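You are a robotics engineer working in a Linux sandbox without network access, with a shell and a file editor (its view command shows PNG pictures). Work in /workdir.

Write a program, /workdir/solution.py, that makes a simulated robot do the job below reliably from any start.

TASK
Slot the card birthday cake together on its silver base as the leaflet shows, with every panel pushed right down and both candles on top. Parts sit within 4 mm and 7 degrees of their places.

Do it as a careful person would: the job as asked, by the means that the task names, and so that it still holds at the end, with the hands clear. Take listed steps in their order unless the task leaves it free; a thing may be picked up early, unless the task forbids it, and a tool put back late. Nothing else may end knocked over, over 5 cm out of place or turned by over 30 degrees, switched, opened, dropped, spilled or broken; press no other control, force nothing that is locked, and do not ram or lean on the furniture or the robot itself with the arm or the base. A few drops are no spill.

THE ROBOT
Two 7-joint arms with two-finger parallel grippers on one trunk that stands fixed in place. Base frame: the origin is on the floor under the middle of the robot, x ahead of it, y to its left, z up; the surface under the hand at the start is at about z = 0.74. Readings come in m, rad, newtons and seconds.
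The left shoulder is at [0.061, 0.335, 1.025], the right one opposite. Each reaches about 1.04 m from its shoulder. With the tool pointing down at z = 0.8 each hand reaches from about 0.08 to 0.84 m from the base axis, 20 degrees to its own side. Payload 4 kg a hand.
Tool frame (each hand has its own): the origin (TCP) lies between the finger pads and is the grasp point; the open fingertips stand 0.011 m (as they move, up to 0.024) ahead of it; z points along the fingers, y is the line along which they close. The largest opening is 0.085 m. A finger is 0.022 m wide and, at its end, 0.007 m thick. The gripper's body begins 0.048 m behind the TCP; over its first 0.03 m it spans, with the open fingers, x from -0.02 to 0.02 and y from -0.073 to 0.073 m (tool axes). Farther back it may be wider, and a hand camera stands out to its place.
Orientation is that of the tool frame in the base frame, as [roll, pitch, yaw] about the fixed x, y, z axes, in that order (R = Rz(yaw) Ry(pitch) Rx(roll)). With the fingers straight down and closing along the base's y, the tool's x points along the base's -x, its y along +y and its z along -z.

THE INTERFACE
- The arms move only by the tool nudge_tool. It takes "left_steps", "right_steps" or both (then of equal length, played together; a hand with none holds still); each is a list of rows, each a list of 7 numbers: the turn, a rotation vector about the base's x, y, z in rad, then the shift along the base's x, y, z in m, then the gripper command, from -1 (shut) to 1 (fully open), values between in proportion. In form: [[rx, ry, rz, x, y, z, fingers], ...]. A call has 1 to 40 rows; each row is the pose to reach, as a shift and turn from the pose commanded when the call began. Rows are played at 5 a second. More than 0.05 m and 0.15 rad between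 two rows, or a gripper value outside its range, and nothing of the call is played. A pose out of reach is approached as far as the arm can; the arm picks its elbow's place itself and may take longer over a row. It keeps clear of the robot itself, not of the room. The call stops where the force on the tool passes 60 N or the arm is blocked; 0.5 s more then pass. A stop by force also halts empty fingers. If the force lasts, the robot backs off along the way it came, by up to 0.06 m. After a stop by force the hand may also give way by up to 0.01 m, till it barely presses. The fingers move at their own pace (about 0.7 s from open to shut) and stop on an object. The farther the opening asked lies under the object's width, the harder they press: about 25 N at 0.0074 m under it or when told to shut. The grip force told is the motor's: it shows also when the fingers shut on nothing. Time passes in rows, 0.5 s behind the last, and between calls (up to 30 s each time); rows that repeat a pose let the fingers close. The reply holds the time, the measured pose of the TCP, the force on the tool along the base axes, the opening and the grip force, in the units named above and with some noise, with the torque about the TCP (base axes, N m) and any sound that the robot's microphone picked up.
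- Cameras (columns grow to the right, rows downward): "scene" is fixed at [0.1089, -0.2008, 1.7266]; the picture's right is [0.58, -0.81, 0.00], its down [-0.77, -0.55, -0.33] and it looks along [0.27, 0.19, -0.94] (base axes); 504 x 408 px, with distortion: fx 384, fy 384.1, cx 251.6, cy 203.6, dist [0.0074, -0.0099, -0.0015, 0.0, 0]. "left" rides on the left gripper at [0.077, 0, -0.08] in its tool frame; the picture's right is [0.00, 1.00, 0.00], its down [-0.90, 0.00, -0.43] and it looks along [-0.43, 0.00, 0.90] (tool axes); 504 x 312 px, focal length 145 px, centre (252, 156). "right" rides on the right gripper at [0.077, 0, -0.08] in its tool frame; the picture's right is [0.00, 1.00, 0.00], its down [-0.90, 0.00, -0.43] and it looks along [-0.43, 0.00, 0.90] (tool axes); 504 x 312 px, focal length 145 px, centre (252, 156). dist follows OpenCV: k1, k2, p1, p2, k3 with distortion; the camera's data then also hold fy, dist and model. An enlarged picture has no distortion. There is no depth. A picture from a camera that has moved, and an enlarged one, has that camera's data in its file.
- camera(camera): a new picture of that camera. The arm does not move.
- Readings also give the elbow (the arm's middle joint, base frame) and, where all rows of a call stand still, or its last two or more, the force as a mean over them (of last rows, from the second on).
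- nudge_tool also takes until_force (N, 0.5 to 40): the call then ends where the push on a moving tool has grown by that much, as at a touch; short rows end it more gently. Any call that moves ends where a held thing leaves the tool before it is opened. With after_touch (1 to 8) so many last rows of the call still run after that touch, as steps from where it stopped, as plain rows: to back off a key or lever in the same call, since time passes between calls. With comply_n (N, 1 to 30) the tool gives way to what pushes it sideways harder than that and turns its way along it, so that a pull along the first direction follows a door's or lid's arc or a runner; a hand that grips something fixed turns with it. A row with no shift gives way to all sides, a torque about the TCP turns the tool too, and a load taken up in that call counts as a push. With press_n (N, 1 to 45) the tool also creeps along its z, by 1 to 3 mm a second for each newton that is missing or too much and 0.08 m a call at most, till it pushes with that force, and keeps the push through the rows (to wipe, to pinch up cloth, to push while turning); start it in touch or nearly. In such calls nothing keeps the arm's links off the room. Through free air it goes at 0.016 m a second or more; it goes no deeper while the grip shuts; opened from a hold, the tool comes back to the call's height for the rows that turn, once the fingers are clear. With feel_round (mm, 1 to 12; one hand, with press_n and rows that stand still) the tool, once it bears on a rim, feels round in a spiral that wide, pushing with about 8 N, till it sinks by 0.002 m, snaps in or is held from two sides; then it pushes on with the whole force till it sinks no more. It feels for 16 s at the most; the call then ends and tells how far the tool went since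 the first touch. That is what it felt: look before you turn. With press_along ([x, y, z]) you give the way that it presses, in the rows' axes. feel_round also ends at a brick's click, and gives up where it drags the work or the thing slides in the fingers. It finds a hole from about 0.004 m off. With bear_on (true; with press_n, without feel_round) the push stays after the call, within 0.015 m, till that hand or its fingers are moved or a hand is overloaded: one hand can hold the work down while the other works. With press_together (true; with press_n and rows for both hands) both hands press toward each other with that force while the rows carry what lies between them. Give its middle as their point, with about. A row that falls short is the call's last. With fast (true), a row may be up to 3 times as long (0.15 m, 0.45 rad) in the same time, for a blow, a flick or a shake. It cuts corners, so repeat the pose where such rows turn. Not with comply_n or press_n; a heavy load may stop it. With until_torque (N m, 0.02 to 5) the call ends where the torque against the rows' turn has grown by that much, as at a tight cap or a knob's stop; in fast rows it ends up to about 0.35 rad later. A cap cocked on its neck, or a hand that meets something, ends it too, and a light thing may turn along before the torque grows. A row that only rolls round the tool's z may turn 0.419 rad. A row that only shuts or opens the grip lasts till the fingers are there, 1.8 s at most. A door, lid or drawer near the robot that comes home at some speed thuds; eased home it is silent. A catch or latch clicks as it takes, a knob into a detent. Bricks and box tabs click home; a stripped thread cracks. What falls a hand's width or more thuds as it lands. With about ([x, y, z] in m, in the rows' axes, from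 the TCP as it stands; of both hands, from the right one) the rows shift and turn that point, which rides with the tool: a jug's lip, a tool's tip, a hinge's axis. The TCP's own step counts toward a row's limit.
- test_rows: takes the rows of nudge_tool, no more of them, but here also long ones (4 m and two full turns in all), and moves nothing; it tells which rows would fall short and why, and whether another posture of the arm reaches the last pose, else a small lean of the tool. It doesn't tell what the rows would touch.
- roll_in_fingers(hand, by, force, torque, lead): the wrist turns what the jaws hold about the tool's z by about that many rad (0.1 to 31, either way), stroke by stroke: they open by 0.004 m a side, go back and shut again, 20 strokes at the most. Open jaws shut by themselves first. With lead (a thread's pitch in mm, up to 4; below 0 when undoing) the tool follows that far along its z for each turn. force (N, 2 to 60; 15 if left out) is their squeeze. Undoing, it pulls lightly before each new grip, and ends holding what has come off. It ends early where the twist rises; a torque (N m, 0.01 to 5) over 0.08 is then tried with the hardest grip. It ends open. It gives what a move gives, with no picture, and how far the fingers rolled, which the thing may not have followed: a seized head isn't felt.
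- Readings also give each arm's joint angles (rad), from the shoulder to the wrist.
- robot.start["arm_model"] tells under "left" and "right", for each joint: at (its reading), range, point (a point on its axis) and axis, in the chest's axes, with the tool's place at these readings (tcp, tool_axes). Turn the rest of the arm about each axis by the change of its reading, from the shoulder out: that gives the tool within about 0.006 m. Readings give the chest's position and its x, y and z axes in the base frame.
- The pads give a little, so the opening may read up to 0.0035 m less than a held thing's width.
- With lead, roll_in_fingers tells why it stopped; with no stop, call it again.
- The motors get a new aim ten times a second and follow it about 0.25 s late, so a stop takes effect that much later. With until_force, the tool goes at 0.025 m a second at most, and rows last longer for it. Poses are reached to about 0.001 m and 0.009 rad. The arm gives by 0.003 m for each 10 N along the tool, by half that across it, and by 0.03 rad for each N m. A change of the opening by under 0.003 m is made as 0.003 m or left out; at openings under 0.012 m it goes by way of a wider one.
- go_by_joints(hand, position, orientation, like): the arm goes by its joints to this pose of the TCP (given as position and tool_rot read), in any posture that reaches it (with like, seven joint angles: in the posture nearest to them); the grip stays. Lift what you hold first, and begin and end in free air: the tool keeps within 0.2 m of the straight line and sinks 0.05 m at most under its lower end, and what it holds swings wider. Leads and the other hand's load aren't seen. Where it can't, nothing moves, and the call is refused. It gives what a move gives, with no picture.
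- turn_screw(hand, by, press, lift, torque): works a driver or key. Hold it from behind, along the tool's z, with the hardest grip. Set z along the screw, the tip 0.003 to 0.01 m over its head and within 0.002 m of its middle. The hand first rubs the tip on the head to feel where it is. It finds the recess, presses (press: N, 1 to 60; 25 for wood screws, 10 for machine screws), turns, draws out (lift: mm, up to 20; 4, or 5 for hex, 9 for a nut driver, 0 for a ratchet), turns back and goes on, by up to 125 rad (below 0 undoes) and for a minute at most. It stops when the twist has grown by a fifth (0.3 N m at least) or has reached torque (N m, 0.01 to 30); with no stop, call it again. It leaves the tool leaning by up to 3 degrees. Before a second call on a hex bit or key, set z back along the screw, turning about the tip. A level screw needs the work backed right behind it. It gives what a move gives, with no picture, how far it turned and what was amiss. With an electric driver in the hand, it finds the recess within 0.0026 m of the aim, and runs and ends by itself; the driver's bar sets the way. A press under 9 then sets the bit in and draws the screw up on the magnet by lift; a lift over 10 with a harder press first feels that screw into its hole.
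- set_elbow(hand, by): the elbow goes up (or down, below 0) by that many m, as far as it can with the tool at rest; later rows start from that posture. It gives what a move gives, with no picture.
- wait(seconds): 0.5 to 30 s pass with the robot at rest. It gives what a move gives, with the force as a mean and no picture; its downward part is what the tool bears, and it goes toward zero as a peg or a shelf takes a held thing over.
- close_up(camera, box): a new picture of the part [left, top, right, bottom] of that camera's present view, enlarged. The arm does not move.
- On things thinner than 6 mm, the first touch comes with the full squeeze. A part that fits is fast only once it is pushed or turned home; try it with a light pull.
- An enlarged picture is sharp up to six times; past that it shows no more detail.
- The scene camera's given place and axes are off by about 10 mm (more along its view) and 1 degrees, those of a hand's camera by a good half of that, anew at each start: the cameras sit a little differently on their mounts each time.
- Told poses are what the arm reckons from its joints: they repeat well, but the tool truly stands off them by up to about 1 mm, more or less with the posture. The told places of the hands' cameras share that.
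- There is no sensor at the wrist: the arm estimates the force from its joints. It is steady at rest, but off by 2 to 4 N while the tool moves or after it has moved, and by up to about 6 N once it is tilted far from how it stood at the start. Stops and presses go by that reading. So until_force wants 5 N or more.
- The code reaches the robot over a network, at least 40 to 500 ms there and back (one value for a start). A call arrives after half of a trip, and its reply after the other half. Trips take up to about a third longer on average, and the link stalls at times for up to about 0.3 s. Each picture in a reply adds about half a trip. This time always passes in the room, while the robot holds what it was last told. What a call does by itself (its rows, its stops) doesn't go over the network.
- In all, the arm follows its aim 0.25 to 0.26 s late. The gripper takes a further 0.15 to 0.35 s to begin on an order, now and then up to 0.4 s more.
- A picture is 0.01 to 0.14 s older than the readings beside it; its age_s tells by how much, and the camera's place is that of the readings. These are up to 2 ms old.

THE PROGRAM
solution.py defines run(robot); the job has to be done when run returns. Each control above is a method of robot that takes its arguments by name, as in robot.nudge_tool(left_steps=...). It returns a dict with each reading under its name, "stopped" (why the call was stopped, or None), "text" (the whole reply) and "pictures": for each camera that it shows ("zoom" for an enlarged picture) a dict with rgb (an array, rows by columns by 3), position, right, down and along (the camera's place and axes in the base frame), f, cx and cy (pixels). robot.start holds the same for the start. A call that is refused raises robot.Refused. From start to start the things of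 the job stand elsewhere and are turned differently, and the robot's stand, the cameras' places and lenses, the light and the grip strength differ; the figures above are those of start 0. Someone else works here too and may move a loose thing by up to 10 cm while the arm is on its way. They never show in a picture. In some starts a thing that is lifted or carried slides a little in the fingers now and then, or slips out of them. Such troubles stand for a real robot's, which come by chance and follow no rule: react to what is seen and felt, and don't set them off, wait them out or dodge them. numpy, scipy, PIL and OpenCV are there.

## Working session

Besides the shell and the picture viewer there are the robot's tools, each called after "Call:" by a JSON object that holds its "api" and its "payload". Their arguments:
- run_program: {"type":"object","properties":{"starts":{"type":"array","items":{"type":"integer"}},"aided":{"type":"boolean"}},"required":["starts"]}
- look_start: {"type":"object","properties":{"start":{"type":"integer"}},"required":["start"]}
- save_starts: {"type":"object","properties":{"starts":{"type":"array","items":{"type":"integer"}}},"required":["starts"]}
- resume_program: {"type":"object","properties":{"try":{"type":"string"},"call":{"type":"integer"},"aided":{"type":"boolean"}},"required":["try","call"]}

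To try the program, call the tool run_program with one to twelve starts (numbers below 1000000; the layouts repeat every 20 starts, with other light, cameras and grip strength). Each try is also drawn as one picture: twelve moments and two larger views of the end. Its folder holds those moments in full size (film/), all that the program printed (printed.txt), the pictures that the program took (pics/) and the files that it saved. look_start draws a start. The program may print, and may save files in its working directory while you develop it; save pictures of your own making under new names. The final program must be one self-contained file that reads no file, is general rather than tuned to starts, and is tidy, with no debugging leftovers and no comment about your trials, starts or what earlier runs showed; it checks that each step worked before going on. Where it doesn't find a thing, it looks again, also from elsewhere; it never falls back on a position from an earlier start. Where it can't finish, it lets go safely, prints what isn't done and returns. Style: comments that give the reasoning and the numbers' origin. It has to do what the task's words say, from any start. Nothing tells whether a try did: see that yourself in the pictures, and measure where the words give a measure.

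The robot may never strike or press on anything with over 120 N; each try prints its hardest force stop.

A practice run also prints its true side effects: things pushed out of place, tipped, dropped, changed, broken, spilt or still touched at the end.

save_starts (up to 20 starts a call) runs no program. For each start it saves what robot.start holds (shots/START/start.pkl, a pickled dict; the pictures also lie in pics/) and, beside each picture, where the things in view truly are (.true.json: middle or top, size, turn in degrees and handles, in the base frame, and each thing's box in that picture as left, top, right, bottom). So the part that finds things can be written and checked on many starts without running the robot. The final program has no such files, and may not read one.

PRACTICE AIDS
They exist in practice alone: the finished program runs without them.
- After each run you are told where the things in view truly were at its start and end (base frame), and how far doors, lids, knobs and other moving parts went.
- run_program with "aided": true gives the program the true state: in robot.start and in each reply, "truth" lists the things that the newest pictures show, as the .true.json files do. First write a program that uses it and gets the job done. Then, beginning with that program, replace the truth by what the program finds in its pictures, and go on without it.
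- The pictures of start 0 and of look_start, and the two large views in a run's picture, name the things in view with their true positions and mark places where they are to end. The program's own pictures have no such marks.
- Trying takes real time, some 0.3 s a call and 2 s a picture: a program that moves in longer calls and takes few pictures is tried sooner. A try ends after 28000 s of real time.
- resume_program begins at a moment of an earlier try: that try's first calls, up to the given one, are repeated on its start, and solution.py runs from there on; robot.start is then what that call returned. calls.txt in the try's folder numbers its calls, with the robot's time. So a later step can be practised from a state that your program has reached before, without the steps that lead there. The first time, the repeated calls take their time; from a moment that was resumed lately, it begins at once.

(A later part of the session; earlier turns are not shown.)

```bash
cd /workdir; ls; ls src dev runs | head -120; md5sum solution.py old/final_run058_059.py; wc -l src/*.py
```

```text
build.sh
cases
dev
log.txt
old
pics
runs
shots
solution.py
src
start0
view
dev:
capture.py
drop.py
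e1.py
e10.py
e11.py
e12.py
e13.py
e14.py
e15.py
e16.py
e17.py
e18.py
e19.py
e2.py
e3.py
e4.py
e5.py
e6.py
e7.py
e8.py
e9.py
ed.py
fallset.py
k2.py
k3.py
k4.py
k5.py
kin.py
lib0.py
rec.py
rect.py
rect2.py
rect3.py
regress.py
replay.py
rs.sh
sheet.py
sl.sh
summ.py
t1.py
t10.py
t11.py
t12.py
t13.py
t14.py
t15.py
t16.py
t17.py
t18.py
t19.py
t2.py
t20.py
t21.py
t22.py
t23.py
t24.py
t25.py
t26.py
t27.py
t28.py
t29.py
t3.py
t30.py
t31.py
t32.py
t4.py
t40.py
t41.py
t42.py
t5.py
t6.py
t7.py
t8.py
t9.py
wrap.py
x0.py
x1.py
x10.py
x11.py
x12.py
x13.py
x14.py
x2.py
x20.py
x3.py
x4.py
x5.py
x6.py
x7.py
x9.py

runs:
002_start1
003_start1
004_start1
005_start1
006_start1
007_start1
008_start1
009_start1
010_start0
010_start2
010_start3
010_start4
010_start5
010_start6
011_start5
012_start11
012_start12
012_start5
012_start7
013_start12
013_start5
013_start7
014_start11
014_start2
014_start24
014_start25
014_start27
7f48d4bdd67a3bbcd2ebd33e5b08a307  solution.py
7f48d4bdd67a3bbcd2ebd33e5b08a307  old/final_run058_059.py
  218 src/a_head.py
  243 src/b_see.py
  314 src/c_parts.py
  145 src/d_hand.py
  233 src/e_push.py
  762 src/f_job.py
 1915 total
```

```bash
cd /workdir; grep -n "def track_base" -A95 src/*.py | cut -d- -f3- | head -150
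```

```text
src/b_see.py:204:def track_base(view, base, slots):
    """The base near its last place, by its rim and its empty slots; None if it isn't there.

    With all panels in, half of the rim's 120 points still show.
    """
    light = view.brightness()
    base, rim = fit_outline(view, light, BASE_CONTRAST, base, base_outline(),
                            [5 * MM, 5 * MM, 0, 0, 0, 0], [5 * MM, 2 * MM])
    if rim.agreeing(base) < 35:
        return None
    if not len(slots):
        return base
    for turned in (0, slot_yaw(view, base, slots)):
        fitted, edges = fit_outline(view, light, BASE_CONTRAST, base.yawed(turned),
                                    base_outline(slots), [2 * MM, 2 * MM, 0, 0, 0, 0.02],
                                    [2 * MM, 1.4 * MM])
        on_slots = length(edges.points) < BASE_RADIUS - MM
        if (abs(edges.misfit(fitted)[on_slots]) < 0.5).sum() > 12 * len(slots):     # of 18 each
            return fitted
    return None


def align_base(view, base):
    """The base, turned to suit the pink panels if they are off by more than their slots allow.

    Projected onto one level, their level edges keep their direction, and make the sharpest
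    stripes when summed along it.
    """
    places, pink = grid(Z * TIER_TOPS[0], 0.065, MM), view.pink()

    def sharpness(yaw):
        stripes = view.sample(pink, base(places @ turn(Z * yaw).T), outside=0).mean(axis=1)
        return np.sum(np.diff(stripes) ** 2)

    yaw = 0
    for degrees in (np.arange(-90, 90), np.arange(-1, 1, 0.1)):
        yaw = max(yaw + np.radians(degrees), key=sharpness)
    return base.yawed(yaw) if abs(yaw) > (SLOT_WIDTH - CARD) / TAB_WIDTH else base
```

```bash
cd /workdir; cat src/a_head.py
```

```text
"""Slot the card birthday cake together on its silver base.

The leaflet's order: the five pink panels go into the base's slots, tallest first; the five
cream panels go crosswise into the pink ones; the two candles go on the tall pink panel.

The slots leave 0.3 mm a side, far less than the cameras are mounted to, so each hand's camera
is first calibrated on the base. Then, part by part, one hand (the worker) finds and takes the
part, feels it into its place and pushes it down till the height shows that it is home. The other
hand's camera (the watcher) measures whether and how a part has slid in the fingers.
A part that slips out is looked for, picked up again and stood on the board for a fresh grip.

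Lengths are in m and angles in rad. Sizes of the kit were measured in close-up pictures.
"""
import itertools
from contextlib import suppress
from dataclasses import dataclass
from functools import partial

import cv2
import numpy as np
from scipy import ndimage
from scipy.optimize import least_squares
from scipy.spatial import cKDTree
from scipy.spatial.transform import Rotation

MM = 0.001
QUARTER = np.pi / 2
X, Y, Z = np.eye(3)


class Trouble(Exception):
    """A step did not work."""


class Slipped(Trouble):
    """The part is not in the fingers."""


class Lost(Trouble):
    """A fallen part cannot be got back."""


# ---------------------------------------------------------------------------------- geometry

def length(vector):
    return np.linalg.norm(vector, axis=-1)


def turn(vector):
    return Rotation.from_rotvec(vector).as_matrix()


def turn_between(R_from, R_to):
    return Rotation.from_matrix(R_to @ R_from.T).as_rotvec()


class Pose:
    """A rigid frame: its origin p and its axes, the columns of R. Calling it maps points."""

    def __init__(self, p=(0, 0, 0), R=np.eye(3)):
        self.p, self.R = np.array(p, float), np.array(R, float)

    def __mul__(self, other):
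        return Pose(self(other.p), self.R @ other.R)

    def __call__(self, points):
        return np.asarray(points) @ self.R.T + self.p

    def inverse(self):
        return Pose(-self.p @ self.R, self.R.T)

    def shifted(self, by):
        return Pose(self.p + by, self.R)

    def at_height(self, z):
        return self.shifted(Z * (z - self.p[2]))

    def yawed(self, by):
        """This frame turned round its own z."""
        return self * Pose(R=turn(Z * by))

    def varied(self, change):
        """This frame shifted by change[:3] and turned by change[3:], both in its own axes."""
        return self * Pose(change[:3], turn(change[3:]))

    @property
    def yaw(self):
        return np.arctan2(self.R[1, 0], self.R[0, 0])


def upright(p, yaw=0.0):
    return Pose(p, turn(Z * yaw))


def nearest_yaw(yaw, wanted):
    """The parts look the same after half a turn: the equal yaw that is nearest to the wanted."""
    return yaw + np.pi * round((wanted - yaw) / np.pi)


def grid(centre, half, step):
    """A level square of points round the centre; its rows go along x, its columns along y."""
    count = round(half / step)
    ticks = np.arange(-count, count + 1) * step
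    return np.asarray(centre) + ticks[:, None, None] * X + ticks[None, :, None] * Y


def flat(points):
    """Points seen from above, as complex numbers: multiplying turns them."""
    return points[..., 0] + 1j * points[..., 1]


def unflat(spots):
    return np.stack([spots.real, spots.imag, 0 * spots.real], axis=-1)


def corners(low, high):
    return np.array(list(itertools.product(*zip(low, high))))


# ----------------------------------------------------------------------------------- the kit
# The base's frame lies in the middle of its top, with the slots along its y. A part's frame
# has x along the card and z up; it lies in the middle of the edge that the part stands on
# (a pink panel's tab reaches below it).

TABLE = 0.74
BOARD_THICKNESS = 10 * MM
BASE_RADIUS, BASE_THICKNESS = 85 * MM, 12 * MM
SLOTS = np.array([0, 30, -30, 58, -58]) * MM      # in the leaflet's order; slits lie alike
SLOT_LENGTH, SLOT_WIDTH = 50.8 * MM, 2.6 * MM
CARD = 2 * MM
TAB, TAB_WIDTH = 9 * MM, 50 * MM
HOLDER, HOLDER_DEPTH = 12 * MM, 22 * MM           # the blocks that the parts wait in

TIER_TOPS = np.array([34, 62, 88]) * MM
DOT_HEIGHTS = np.array([15.5, 43.5, 69.5]) * MM
DOT_RADIUS = 1.35 * MM
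ICING = 8.5 * MM                                  # the printed band along each tier's top
# Width and number of printed dots of each tier, from the bottom up.
TALL = ((148 * MM, 14), (102 * MM, 10), (50 * MM, 5))
MEDIUM = ((135.3 * MM, 13), (82.5 * MM, 8))
LOW = ((91.9 * MM, 9),)

CANDLE_WIDTH, CANDLE_HEIGHT = 16 * MM, 54 * MM
CANDLE_BODY = 41 * MM                             # the teal part, under the flame
FLAME_WIDTH, FLAME_MIDDLE = 7 * MM, 46 * MM
NOTCH_OFFSET, NOTCH_SEAT = 15 * MM, 73 * MM       # where a candle's foot ends on the tall pink
NOTCH_CATCH = 7 * MM

# How far off a part may be, along the card and across it, and still find its way in (measured
# by trying: tabs and slits have slanted corners, but the base's slots have none).
PLAY = {"pink": (2 * MM, 0.6 * MM), "cream": (2.5 * MM, 1.3 * MM), "teal": (1.6 * MM, MM)}


@dataclass(eq=False)
class Part:
    name: str
    colour: str
    tiers: tuple
    width: float
    height: float
    tab: float
    place: Pose          # where it belongs, in the base's frame
    catch: float         # how far over that place it first meets its slot
    release: float       # how far over that place the fingers let go
    grip_along: float    # the fingers' place along the card
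    grip_depth: float    # how far the fingertips reach down from its top

    def box(self, margin):
        """Corners of a box round the part, in its own frame."""
        half = self.width / 2 + margin
        return corners([-half, -margin, -self.tab - margin], [half, margin, self.height + margin])

    def holder(self):
        """Points all over the top of the block that it waits in, which is 80 mm long at most."""
        points = grid(Z * (HOLDER - self.tab), 40 * MM, MM)
        return points[(abs(points[..., 0]) < self.width / 2 + 6 * MM)
                      & (abs(points[..., 1]) < HOLDER_DEPTH / 2)]

    def outline(self):
        """Points round the part's edge, 2 mm apart; their mean is near its centre of mass."""
        widths = [width for width, _ in self.tiers] or [self.width, FLAME_WIDTH]
        levels = [0, *TIER_TOPS] if self.tiers else [0, CANDLE_BODY, self.height]
        side = [(TAB_WIDTH / 2, 0, -self.tab), (TAB_WIDTH / 2, 0, 0)] if self.tab else []
        side += [(width / 2, 0, z) for k, width in enumerate(widths) for z in levels[k:k + 2]]
        ring = np.array(side + [(-x, y, z) for x, y, z in side[::-1]] + side[:1])
        return np.vstack([np.linspace(a, b, round(length(b - a) / (2 * MM)), endpoint=False)
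                          for a, b in zip(ring, ring[1:])])

    def middle(self, pose):
        return pose(self.outline()).mean(axis=0)


def leaflet():
    """The twelve parts in the order of the leaflet's steps.

    The fingers' knuckles begin 39 mm behind the tips and must stay over the next panel, which
    is up to 28 mm taller. So a panel is let go a little high, and then pushed down. A cream
    panel is held 15 mm off its middle, where the 22 mm wide fingers pass between two pink ones.
    A candle is held by its body, and let go just short of its seat: a push would bend the pink
    panel, which springs back and tips the candles.
    """
    sizes = [("tall", TALL)] + 2 * [("medium", MEDIUM)] + 2 * [("low", LOW)]
    pinks, creams = [], []
    for (size, tiers), offset in zip(sizes, SLOTS):
        width, height = tiers[0][0], TIER_TOPS[len(tiers) - 1]
        pinks.append(Part(f"{size} pink panel", "pink", tiers, width, height, TAB,
                          upright(X * offset, QUARTER), catch=TAB, release=4 * MM,
                          grip_along=0, grip_depth=15 * MM))
        creams.append(Part(f"{size} cream panel", "cream", tiers, width, height, 0,
                           upright(Y * offset), catch=height, release=7 * MM,
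                           grip_along=15 * MM, grip_depth=17 * MM))
    candles = [Part("candle", "teal", (), CANDLE_WIDTH, CANDLE_HEIGHT, 0,
                    upright([0, side * NOTCH_OFFSET, NOTCH_SEAT]), catch=NOTCH_CATCH,
                    release=1.5 * MM, grip_along=0, grip_depth=26 * MM)
               for side in (-1, 1)]
    return pinks + creams + candles
```

```bash
cd /workdir; cat src/b_see.py
```

```text
# ---------------------------------------------------------------------------------- pictures

class View:
    """A picture and the camera that took it; mount is the camera's error on its hand."""

    def __init__(self, picture, mount=Pose()):
        axes = np.array([picture[k] for k in ("right", "down", "along")], float).T
        self.told = Pose(picture["position"], Rotation.from_matrix(axes).as_matrix())
        self.camera = self.told * mount
        self.f = picture["f"]
        self.centre = np.array([picture["cx"], picture["cy"]]) - 0.5    # in pixel indices
        self.rgb = np.asarray(picture["rgb"], np.float32)
        self.size = np.array(self.rgb.shape[1::-1])

    def project(self, points, camera=None):
        local = (camera or self.camera).inverse()(points)
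        return self.centre + self.f * local[..., :2] / np.maximum(local[..., 2:], 1e-6)

    def rays(self, pixels):
        return np.insert((pixels - self.centre) / self.f, 2, 1, axis=-1)

    def onto_plane(self, pixels, point, normal):
        rays = self.rays(pixels) @ self.camera.R.T
        reach = ((point - self.camera.p) @ normal) / (rays @ normal)
        return self.camera.p + rays * reach[..., None]

    def sample(self, channel, points, outside=np.nan):
        """The channel's values where these points show."""
        u, v = np.moveaxis(self.project(points), -1, 0)
        return ndimage.map_coordinates(channel, [v, u], order=1, cval=outside)

    def ratio(self, a, b):
        """Log ratio of two colours, the same in light and shade; the 8 calms dark pixels."""
        a, b = (self.rgb[..., "rgb".index(name)] + 8 for name in (a, b))
        return np.log(a / b)

    def brightness(self):
        """Red light without the gamma, so that a blurred edge lies at half height."""
        return (self.rgb[..., 0] / 255) ** 2.2

    def board(self):
        """1 on the blue board (blue over red: 0.7 and more), 0 on the rest (0.3 and less)."""
        return ramp(self.ratio("b", "r"), 0.4, 0.65)

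    def pink(self):
        """Only the pink card has less green than both red and blue."""
        return ramp(np.minimum(self.ratio("r", "g"), self.ratio("b", "g")), 0.03, 0.13)

    def brown(self):
        """Red over green is 0.5 on the brown icing and about 0 on the cream card."""
        return ramp(self.ratio("r", "g"), 0.15, 0.3) * (1 - self.pink())

    def teal(self):
        """Green over the other two is 0.32 on a candle and 0.03 on the board; flames are red."""
        green = (self.ratio("g", "r") + self.ratio("g", "b")) / 2
        return ramp(green, 0.08, 0.28) * ramp(self.ratio("g", "r"), 0, 0.3)

    def flame(self):
        """Green over blue is about 1 on a candle's flame, and 0.3 on wood and cream card."""
        return ramp(self.ratio("g", "b"), 0.45, 0.75)


def ramp(value, low, high):
    return np.clip((value - low) / (high - low), 0, 1)


def fit_pose(pose, misfit, freedom, noise=0.2):
    """Robust fit of misfits in mm; freedom is how far each of the six changes may go (0: not)."""
    free = np.flatnonzero(freedom)
    scale = np.asarray(freedom, float)[free]

    def varied(x):
        change = np.zeros(6)
        change[free] = x * scale
        return pose.varied(change)

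    fit = least_squares(lambda x: np.r_[misfit(varied(x)), noise * x], np.zeros(len(free)),
                        loss="soft_l1", f_scale=noise)
    return varied(fit.x)


@dataclass
class Edges:
    """Edge points of a flat thing (in its own frame) and the pixels where they were seen."""
    view: View
    points: np.ndarray
    normals: np.ndarray
    face: np.ndarray
    pixels: np.ndarray

    def misfit(self, pose, camera=None):
        """How far each edge lies from where the pose puts it, in mm."""
        camera = pose.inverse() * (camera or self.view.camera)
        rays = self.view.rays(self.pixels) @ camera.R.T
        reach = ((self.points - camera.p) @ self.face) / (rays @ self.face)
        seen = camera.p + rays * reach[:, None]
        return ((seen - self.points) * self.normals).sum(axis=1) / MM

    def agreeing(self, pose, within=0.5):
        return (abs(self.misfit(pose)) < within).sum()


def find_edges(view, channel, least, pose, outline, reach):
    """Look along each normal of the outline for the steepest fall, of at least that height."""
    points, normals, face = outline
    steps, step = np.linspace(-reach, reach, 41, retstep=True)
    profiles = view.sample(channel, pose(points[:, None] + normals[:, None] * steps[:, None]))
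    blur = max(1.5, 0.4 * MM / step)              # about a pixel
    fall = ndimage.gaussian_filter1d(profiles, blur, axis=1, order=1, mode="nearest")
    fall *= -blur * np.sqrt(2 * np.pi)            # a sharp step now reads as its height
    seen = np.isfinite(fall).all(axis=1)
    fall = np.nan_to_num(fall)
    best = fall.argmax(axis=1)
    seen &= (best > 0) & (best < len(steps) - 1) & (fall.max(axis=1) > least)
    before, peak, after = (fall[seen, best[seen] + k] for k in (-1, 0, 1))
    offset = steps[best[seen]] + step / 2 * (before - after) / (before - 2 * peak + after - 1e-9)
    pixels = view.project(pose(points[seen] + normals[seen] * offset[:, None]))
    return Edges(view, points[seen], normals[seen], face, pixels)


def fit_outline(view, channel, least, pose, outline, freedom, reaches):
    """Draw the pose onto the outline's edges, searching less widely each time."""
    for reach in reaches:
        edges = find_edges(view, channel, least, pose, outline, reach)
        if len(edges.points) >= 8:
            pose = fit_pose(pose, edges.misfit, freedom)
    return pose, edges


# -------------------------------------------------------------------------- seeing the base

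BASE_BOX = corners([-0.1, -0.1, 0], [0.1, 0.1, 0])
BASE_CONTRAST = 0.04      # the shaded silver is still this much brighter than board and slots
DISC_SCORE = 0.35         # an empty base scores about 0.9, one with panels on it 0.5


def base_outline(slots=()):
    """The rim (120 points) and these slots; normals point from the bright top into the dark."""
    angles = np.linspace(0, 2 * np.pi, 120, endpoint=False)
    normals = list(np.c_[np.cos(angles), np.sin(angles), 0 * angles])
    points = [normal * BASE_RADIUS for normal in normals]
    for x, side in itertools.product(slots, (-1, 1)):
        for y in np.linspace(-0.42, 0.42, 8) * SLOT_LENGTH:
            points.append([x + side * SLOT_WIDTH / 2, y, 0])
            normals.append(-side * X)
        points.append([x, side * SLOT_LENGTH / 2, 0])
        normals.append(-side * Y)
    return np.array(points), np.array(normals), Z


def spot_base(view, near, radius):
    """Middle of the best disc of the base's size with blue board all round it, and its score."""
    step, ring = 2 * MM, 16 * MM
    places = grid(near, radius + BASE_RADIUS + ring, step)
    board = view.sample(view.board(), places, outside=0.5)
    beyond = length(grid([0, 0, 0], BASE_RADIUS + ring, step)) - BASE_RADIUS
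    outer, inner = (beyond > step) & (beyond < ring), (beyond < -step) & (beyond > -ring)
    kernel = outer / outer.sum() - inner / inner.sum()
    score = cv2.filter2D(board, -1, kernel.astype(np.float32))
    best = np.unravel_index(score.argmax(), score.shape)
    return places[best], score[best]


def slot_yaw(view, base, slots):
    """The turn of the base, from where it is thought to be, at which its slots look darkest."""
    along = np.linspace(-0.4, 0.4, 9) * SLOT_LENGTH
    lines = (slots[:, None, None] * X + along[:, None] * Y).reshape(-1, 3)
    widened = ndimage.minimum_filter(view.brightness(), 5)
    yaws = np.radians(np.arange(-90, 90))
    light = [view.sample(widened, base(lines @ turn(Z * yaw).T), outside=1).mean() for yaw in yaws]
    return yaws[np.argmin(ndimage.gaussian_filter1d(light, 1.5, mode="wrap"))]


def empty_base_edges(view, near):
    """Rim and slots of the empty base in a picture from a camera that is not yet calibrated.

    Such a camera may be 0.02 m and 0.03 rad off, so all six changes are left free.
    """
    light = view.brightness()
    base = upright(spot_base(view, near.p, 0.03)[0], near.yaw)
    base, _ = fit_outline(view, light, BASE_CONTRAST, base, base_outline(),
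                          [0.02, 0.02, 0.02, 0.01, 0.01, 0], [20 * MM, 8 * MM, 4 * MM, 2 * MM])
    base = base.yawed(slot_yaw(view, base, SLOTS))
    base, edges = fit_outline(view, light, BASE_CONTRAST, base, base_outline(SLOTS),
                              [0.02, 0.02, 0.02, 0.03, 0.03, 0.03], [2.8 * MM, 1.4 * MM, 1.4 * MM])
    return upright(base.p, base.yaw), edges


def fit_mount(sightings, base):
    """The camera's mount and the level base that explain all the sightings, and the misfits."""
    def poses(x):
        return Pose().varied(x[:6]), base.varied([*x[6:9], 0, 0, x[9]])

    def misfit(x):
        mount, place = poses(x)
        return np.concatenate([edges.misfit(place, edges.view.told * mount) for edges in sightings])

    spread = np.repeat([0.01, 0.02], 3)           # how far mounts are said to be off
    fit = least_squares(lambda x: np.r_[misfit(x), 0.2 * x[:6] / spread], np.zeros(10),
                        loss="soft_l1", f_scale=0.2, x_scale=MM)
    return *poses(fit.x), misfit(fit.x)


def track_base(view, base, slots):
    """The base near its last place, by its rim and its empty slots; None if it isn't there.

    With all panels in, half of the rim's 120 points still show.
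    """
    light = view.brightness()
    base, rim = fit_outline(view, light, BASE_CONTRAST, base, base_outline(),
                            [5 * MM, 5 * MM, 0, 0, 0, 0], [5 * MM, 2 * MM])
    if rim.agreeing(base) < 35:
        return None
    if not len(slots):
        return base
    for turned in (0, slot_yaw(view, base, slots)):
        fitted, edges = fit_outline(view, light, BASE_CONTRAST, base.yawed(turned),
                                    base_outline(slots), [2 * MM, 2 * MM, 0, 0, 0, 0.02],
                                    [2 * MM, 1.4 * MM])
        on_slots = length(edges.points) < BASE_RADIUS - MM
        if (abs(edges.misfit(fitted)[on_slots]) < 0.5).sum() > 12 * len(slots):     # of 18 each
            return fitted
    return None


def align_base(view, base):
    """The base, turned to suit the pink panels if they are off by more than their slots allow.

    Projected onto one level, their level edges keep their direction, and make the sharpest
    stripes when summed along it.
    """
    places, pink = grid(Z * TIER_TOPS[0], 0.065, MM), view.pink()

    def sharpness(yaw):
        stripes = view.sample(pink, base(places @ turn(Z * yaw).T), outside=0).mean(axis=1)
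        return np.sum(np.diff(stripes) ** 2)

    yaw = 0
    for degrees in (np.arange(-90, 90), np.arange(-1, 1, 0.1)):
        yaw = max(yaw + np.radians(degrees), key=sharpness)
    return base.yawed(yaw) if abs(yaw) > (SLOT_WIDTH - CARD) / TAB_WIDTH else base
```

```bash
cd /workdir; sed -n 1,400p src/f_job.py
```

```text
# ----------------------------------------------------------------------------------- the job
# Heights count from the base's top. The tallest things are the panels (0.088) and, at the very
# end, the candles on them (0.127).

CARRY = 0.11              # a carried panel's lowest point
CARRY_CANDLE = 0.145
LOOK = 0.13               # the tool while it looks at a standing part
TRAVEL = 0.2              # the empty tool
HOVER = 0.23              # the same when going by the joints, which may sink by 0.05
OVERVIEW = 0.3


class Aim:
    """How likely a slot is to lie so far off where it was seen, along the card and across it.

    The cameras are good to about 1 mm. Most of that error is the same from one part to the
    next, so what the taps tell is kept for the next part of the kind.
    """
    STEP = 0.1 * MM

    def __init__(self, play):
        self.play = np.array(play)
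        self.offsets = grid([0, 0, 0], 4 * MM, self.STEP)
        self.chance = np.exp(-(length(self.offsets) / MM) ** 2 / 2)

    def best(self):
        catches = ndimage.gaussian_filter(self.chance, 0.6 * self.play / self.STEP, mode="constant")
        return self.offsets[np.unravel_index(catches.argmax(), catches.shape)]

    def note(self, offset, went_in):
        fits = 0.9 * np.exp(-length((self.offsets - offset)[..., :2] / self.play) ** 4) + 0.02
        self.chance *= fits if went_in else 1 - fits
        if went_in:
            self.chance = ndimage.gaussian_filter(self.chance, 0.5 * MM / self.STEP)


class Job:
    def __init__(self, robot):
        self.robot = robot
        self.hands = [Hand(robot, "left"), Hand(robot, "right")]    # the worker, the watcher
        self.base = None
        self.board = None         # points all over its top
        self.stands = {}          # each part's pose in its holder
        self.parts = leaflet()
        self.todo = list(self.parts)
        self.aims = {(hand, colour): Aim(PLAY[colour]) for hand in self.hands for colour in PLAY}

    @property
    def worker(self):
        return self.hands[0]

    @property
    def watcher(self):
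        return self.hands[1]

    def over_base(self, x, y, z):
        return self.base.p + [x, y, z]

    def do(self):
        self.find_base()
        self.calibrate(self.worker)
        self.go_aside(self.worker)
        self.calibrate(self.watcher)
        self.take_stock()
        while self.todo:
            self.add(self.todo[0])
            self.todo.pop(0)
        self.stand_up([part for part in self.parts if not part.tiers])

    # ---- the base and the cameras

    def find_base(self):
        """Look for the base from beside the table's middle, then from nearer and farther."""
        for x in (0.45, 0.35, 0.55):
            for hand in self.hands:
                hand.unwind([x, hand.side * 0.3, TABLE + 0.34])
            middle = [0.5, 0, TABLE + BOARD_THICKNESS + BASE_THICKNESS]
            scene = View(self.robot.camera(camera="scene")["pictures"]["scene"])
            views = [scene] + [hand.look() for hand in self.hands]
            spots = [spot_base(view, middle, 0.35) for view in views]
            place, score = max(spots, key=lambda spot: spot[1])
            if score > DISC_SCORE:
                self.base = upright(place)
                return
        raise Trouble("the base is nowhere to be seen")

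    def respot_base(self, hand):
        """Find the base anew in a whole picture: it is loose, and may have been moved."""
        place, score = spot_base(hand.look(), self.base.p, 0.15)
        if score > DISC_SCORE:
            self.base = Pose(place, self.base.R)

    def calibrate(self, hand):
        """Find how the hand's camera really sits, and the base with it.

        Three views half a turn apart in all swing the camera round the tool's axis, which
        shows where that axis is. A fourth, slanted one from aside fixes the heights.
        """
        for _ in range(3):
            hand.move(pointing_down(self.over_base(0, 0, TRAVEL), hand.neutral))
            self.respot_base(hand)
            sightings = []
            for quarters in (1, 2, 3):
                hand.move(pointing_down(self.over_base(0, 0, 0.11), hand.side * quarters * QUARTER))
                seen, edges = empty_base_edges(hand.look(self.base(BASE_BOX * 1.1)), self.base)
                self.base = seen.at_height(self.base.p[2])
                sightings.append(edges)
            self.watch(hand)
            sightings.append(empty_base_edges(hand.look(self.base(BASE_BOX * 1.1)), self.base)[1])
            mount, base, misfit = fit_mount(sightings, self.base)
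            # A view has 210 edge points; those of a good fit lie within about 0.15 mm.
            fewest = min(len(edges.points) for edges in sightings)
            if fewest > 80 and np.mean(abs(misfit) < 0.5) > 0.85:
                hand.mount, self.base = mount, base
                return
        raise Trouble(f"the {hand.name} camera's views of the base do not agree")

    def go_high(self, hand, p):
        """Go up, and over to there in a plain posture."""
        if hand.aim.p[2] < self.base.p[2] + HOVER - 0.01:
            hand.move(hand.rise_to(self.base.p[2] + HOVER))
        hand.unwind(p)

    def go_aside(self, hand, ahead=0.0, out=0.29):
        """Go high over the hand's half of the board, well clear of the other hand."""
        self.go_high(hand, self.over_base(ahead, hand.side * out, OVERVIEW))

    def watch(self, hand, swing=0.0):
        """Stand beside the base, looking across it with the fingers out of the picture."""
        beside = pointing_down([0, hand.side * 0.21, 0.23], hand.inward, lean=0.7)
        post = upright(self.base.p, hand.side * swing) * beside
        if length(hand.aim.p - post.p) > 0.015:
            hand.move(hand.rise_to(self.base.p[2] + TRAVEL), post, opening=WIDE)

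    def empty_slots(self):
        return np.array([part.place.p[0] for part in self.todo if part.colour == "pink"])

    def see_base(self, slots=()):
        """Measure the base with the worker's camera, which shares the errors of its arm.

        Returns how far it has moved.
        """
        hand, before = self.worker, self.base
        for _ in range(3):
            view = hand.look(self.base(BASE_BOX))
            base = track_base(view, self.base, slots)
            if base:
                self.base = base if len(self.empty_slots()) else align_base(view, base)
                return length(base.p - before.p)
            self.respot_base(hand)
        raise Trouble("the base is not in view")

    def see_slots(self):
        """Measure the base from over its middle, where all the empty slots are in view."""
        hand = self.worker
        over = pointing_down(self.over_base(0, 0, TRAVEL), self.seat(self.todo[0]).yaw)
        hand.move(hand.rise_to(over.p[2]), over)
        self.see_base(self.empty_slots())

    # ---- finding and taking a part

    def overview(self, hand, ahead=0.0):
        """A picture of the hand's half of the board."""
        self.go_aside(hand, ahead)
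        half = corners([-0.22, -hand.side * 0.1, 0], [0.2, hand.side * 0.45, 0])
        return hand.look(self.base.p + half)

    def take_stock(self):
        """Note the board and where the parts wait, to steer a fallen one past them."""
        views = [self.overview(hand) for hand in self.hands[::-1]]
        places = grid(self.base.p - Z * BASE_THICKNESS, 0.48, 1.5 * MM)
        self.board = np.vstack([places[board_area(view, places)] for view in views])
        for part in self.parts:
            for guess in (guess for view in views for guess in survey(view, self.base, part)):
                if all(length((guess.p - other.p)[:2]) > 0.025 for other in self.stands.values()):
                    self.stands[part] = guess
                    break

    def find(self, part):
        """Where the part stands, or None; the hand on whose side that is becomes the worker."""
        emptied = [pose.p for other, pose in self.stands.items() if other not in self.todo]
        for ahead, swing in ((0, 0), (-0.06, 0.35), (0.04, -0.35)):
            for _ in self.hands:
                guesses = survey(self.overview(self.worker, ahead), self.base, part)
                # An empty holder looks much like a small panel, so those come last.
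                guesses.sort(key=lambda guess: any(length(guess.p - p) < 0.025 for p in emptied))
                for guess in guesses:
                    pose = self.look_closely(part, guess, swing)
                    if pose:
                        return pose
                self.hands.reverse()
        return None

    def look_closely(self, part, guess, swing):
        """Look at the part's face, about 35 degrees from above, from beyond it."""
        hand = self.worker
        yaw = nearest_yaw(guess.yaw + QUARTER, hand.neutral) + swing
        for lean in np.linspace(0.3, 0, 7):       # upright enough to be within reach
            spot = upright(guess.p, yaw)(-X * lean / 15)
            tool = pointing_down(spot, yaw, lean).at_height(self.base.p[2] + LOOK)
            if hand.reach(tool) < WRIST_FAR:
                break
        travel = self.base.p[2] + TRAVEL
        hand.move(hand.rise_to(travel), tool.at_height(travel), tool, opening=WIDE)
        return match_standing(hand.look(guess(part.box(15 * MM))), part, guess)

    def grip_pose(self, part, pose):
        """The tool's pose to take the part that stands there."""
        hand = self.worker

        def tool(along, lean):
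            tips = [along, 0, part.height - part.grip_depth]
            return tool_at(pose * pointing_down(tips, lean=lean))

        if hand.reach(tool(part.grip_along, 0)) > WRIST_NEAR:
            return tool(part.grip_along, 0)
        # Too near the shoulder: take it towards the end (45 mm out clears the crossing panel
        # at 30 mm) and lean the wrist away along the card.
        away = np.sign((pose.p - hand.shoulder) @ pose.R[:, 0])
        along = away * min(45 * MM, part.width / 2) if part.tiers else 0
        for lean in np.linspace(0, 0.35, 15):
            if hand.reach(tool(along, -away * lean)) > WRIST_NEAR:
                break
        return tool(along, -away * lean)

    def grip(self, part, pose):
        """Bring the open fingers down over the standing part, and shut them on its faces."""
        hand = self.worker
        if hand.push(self.grip_pose(part, pose)) < 3 * MM:
            hand.set_fingers(SHUT)
            if CARD / 2 < hand.width < 2 * CARD:
                hand.note_hold(hand.pose.inverse() * pose)
                return
        self.let_go()
        raise Slipped("the fingers missed it")

    def take(self, part, pose):
        """Take the part that stands there, while the watcher stands by."""
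        hand = self.worker
        self.watch(self.watcher)
        # Of the two ways round, take the one that leaves the wrist room for the turn to its place.
        wanted = hand.side * (2.5 if part.tiers else 1.5) * QUARTER
        pose = upright(pose.p, nearest_yaw(pose.yaw, wanted))
        tool = self.grip_pose(part, pose)
        over = tool.at_height(self.base.p[2] + LOOK)
        hand.move(hand.rise_to(over.p[2]), over, tool.shifted(Z * (part.grip_depth + 10 * MM)),
                  opening=APPROACH)
        self.grip(part, pose)
        for twin, stand in list(self.stands.items()):     # it may have taken the other of two
            if part in self.stands and twin.name == part.name and length(stand.p - pose.p) < 0.025:
                self.stands[twin], self.stands[part] = self.stands[part], stand

    def set_down(self, part):
        """Stand the held part on the board, with the fingers loosely round it; returns its pose."""
        hand = self.worker
        foot = self.over_base(-0.04, hand.side * 0.15, part.tab - BASE_THICKNESS)
        if hand.held.R[0, 2] < 0.6:
            spot = upright(foot, hand.neutral)
            self.carry(part, spot)
        else:
            # A scooped candle lies 70 degrees askew in the fingers, so the tool has to lean. Rows
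            # would swing the elbow out for that; at this yaw the wrist does it within its ranges.
            spot = upright(foot, hand.side * 1.0)
            self.go_aside(hand)
            hand.swing(self.holding_at(spot).at_height(self.base.p[2] + HOVER),
                       [-0.1, 0.8, 0, 1.5, -0.8, 1.7, 2.6])
        hand.move(self.holding_at(spot.shifted(Z * 0.03)))
        hand.push(self.holding_at(spot.shifted(-Z * 4 * MM)))
        hand.held = None
        # Bearing down with 10 N as they open, the fingers get 3 mm farther over a shallow hold.
        hand.move(hand.pose.shifted(-Z * 3 * MM), opening=12 * MM)
        return spot

    def regrip(self, part):
        """Take a fresh, straight grip on the held part."""
        self.inspect(part)
        self.grip(part, self.set_down(part))
        if not part.tiers:                        # righting the tool has swung the elbow inward
            self.go_aside(self.worker)
        self.see_slots()

    def retrieve(self, part, near, radius):
        """Pick the part up if it lies fallen within the radius; False if it is not seen there."""
        rescue = Rescue(self, part)
        pose = rescue.search(near, radius)
        if pose:
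            rescue.pick_up(pose)
            self.regrip(part)
        return bool(pose)

    def fetch(self, part):
        """Take the part from where it stands, or else from wherever it lies."""
        self.see_slots()
        pose = self.find(part)
        if pose:
            self.take(part, pose)
        elif not self.retrieve(part, self.base.p, 0.45):
            raise Trouble(f"the {part.name} was not found")

    # ---- putting it in

    def holding_at(self, pose):
        """The tool's pose that brings the held part to this pose."""
        return pose * self.worker.held.inverse()

    def carry(self, part, pose):
        """Draw the held part straight up, gently at first, and bring it high over this pose."""
        hand = self.worker
        z = self.base.p[2] + (CARRY + part.tab if part.tiers else CARRY_CANDLE)
        now = hand.aim * hand.held
        way = [now.shifted(Z * 8 * MM), now.at_height(z), pose.at_height(z)]
        hand.move(*map(self.holding_at, way))

    def inspect(self, part, least=0.0):
        """Show the part's face to the watcher over the base, to see how it lies in the fingers.

        It counts as having slid if a corner is off by more than the least.
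        """
        hand = self.worker
        # With the tool upright over the middle, the arm gets there however the part is held.
        self.carry(part, pointing_down(self.base.p, hand.neutral) * hand.held)
        for swing in (0, 0.25):
            self.watch(self.watcher, swing)
            guess = hand.pose * hand.held
            pose = match_held(self.watcher.look(guess(part.box(20 * MM))), part, guess)
            if pose:
                if length(pose(part.box(0)) - guess(part.box(0))).max() > least:
                    hand.note_hold(hand.pose.inverse() * pose)
                return

    def seat(self, part):
        """The part's place on the base, turned the way round that suits the wrist."""
        place = self.base * part.place
        return upright(place.p, nearest_yaw(place.yaw, self.worker.side * 2.5 * QUARTER))

    def lower(self, part):
        """Tap with the held part till its slot takes it, and lower it; True if it is in.

        A tap asks for 4 mm more than the slot's mouth allows, which makes about 6 N. Heights
        are good to about 1 mm, so a part that bears 2 mm early has slid in the fingers.
        """
        hand, aim = self.worker, self.aims[self.worker, part.colour]
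        for _ in range(5):
            offset = aim.best()
            over, tap = (self.holding_at(self.seat(part) * Pose(offset + Z * (part.catch + height)))
                         for height in (3 * MM, -4 * MM))
            over_mouth = hand.push(over, over, tap) - 4 * MM
            if over_mouth > 2 * MM:
                return False
            aim.note(offset, went_in=over_mouth < -2 * MM)
            if over_mouth < -2 * MM:
                return self.sink(part, offset)
        return False

    def sink(self, part, offset):
        """Slide the part down its slot; True if it is deep enough to be let go.

        A pink panel can lean by 3 degrees, which puts it 2 mm beside a cream one's slit. So a
        part that sticks before the last crossing, 17 mm over its seat, is raised a little and
        tried to both sides. The slits bite at half its height. Before that it would topple if
        let go; after that, drawn out askew, it would wedge and take pink panels along.
        """
        hand = self.worker
        for along, rise in ((0, 0), (2 * MM, 4 * MM), (-2 * MM, 4 * MM)):
            end = self.holding_at(self.seat(part) * Pose(offset + X * along + Z * part.release))
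            way = [end.at_height(hand.aim.p[2] + rise)] if rise else []
            proud = hand.push(*way, end) + part.release
            if proud < 14 * MM:
                return True
        return proud < part.height / 2 - 3 * MM

    def put_in(self, part):
        """Bring the held part into its place; False if it wants a fresh grip for that."""
        hand = self.worker
        for attempt in range(4):
            if attempt:
                self.inspect(part)
                self.see_slots()
            elif part.colour == "cream":
                # It meets nothing for half its way down, so no tap would tell that it has slid.
                # The two hands' cameras disagree by up to 2.5 mm.
                self.inspect(part, least=3 * MM)
            if part.height - hand.held.inverse()(Z * FINGERTIP)[2] < part.grip_depth / 2:
                return False                      # it hangs by too little to be pushed
            self.carry(part, self.seat(part))
            self.see_base()
            # However far it may have slid in the fingers, it hangs clear at this height.
            rise = part.catch + part.grip_depth + 3 * MM
            clear = self.holding_at(self.seat(part)).shifted(Z * rise)
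            hand.move(clear.at_height(hand.aim.p[2]), clear)
            if self.see_base() < 3 * MM and self.lower(part):
                return True
        return False

    def let_go(self):
        """Take any push off, open just enough, and draw the fingers straight up."""
        hand = self.worker
        hand.held = None
        hand.play([hand.pose])
        hand.set_fingers(max(RELEASE, hand.opening))
```

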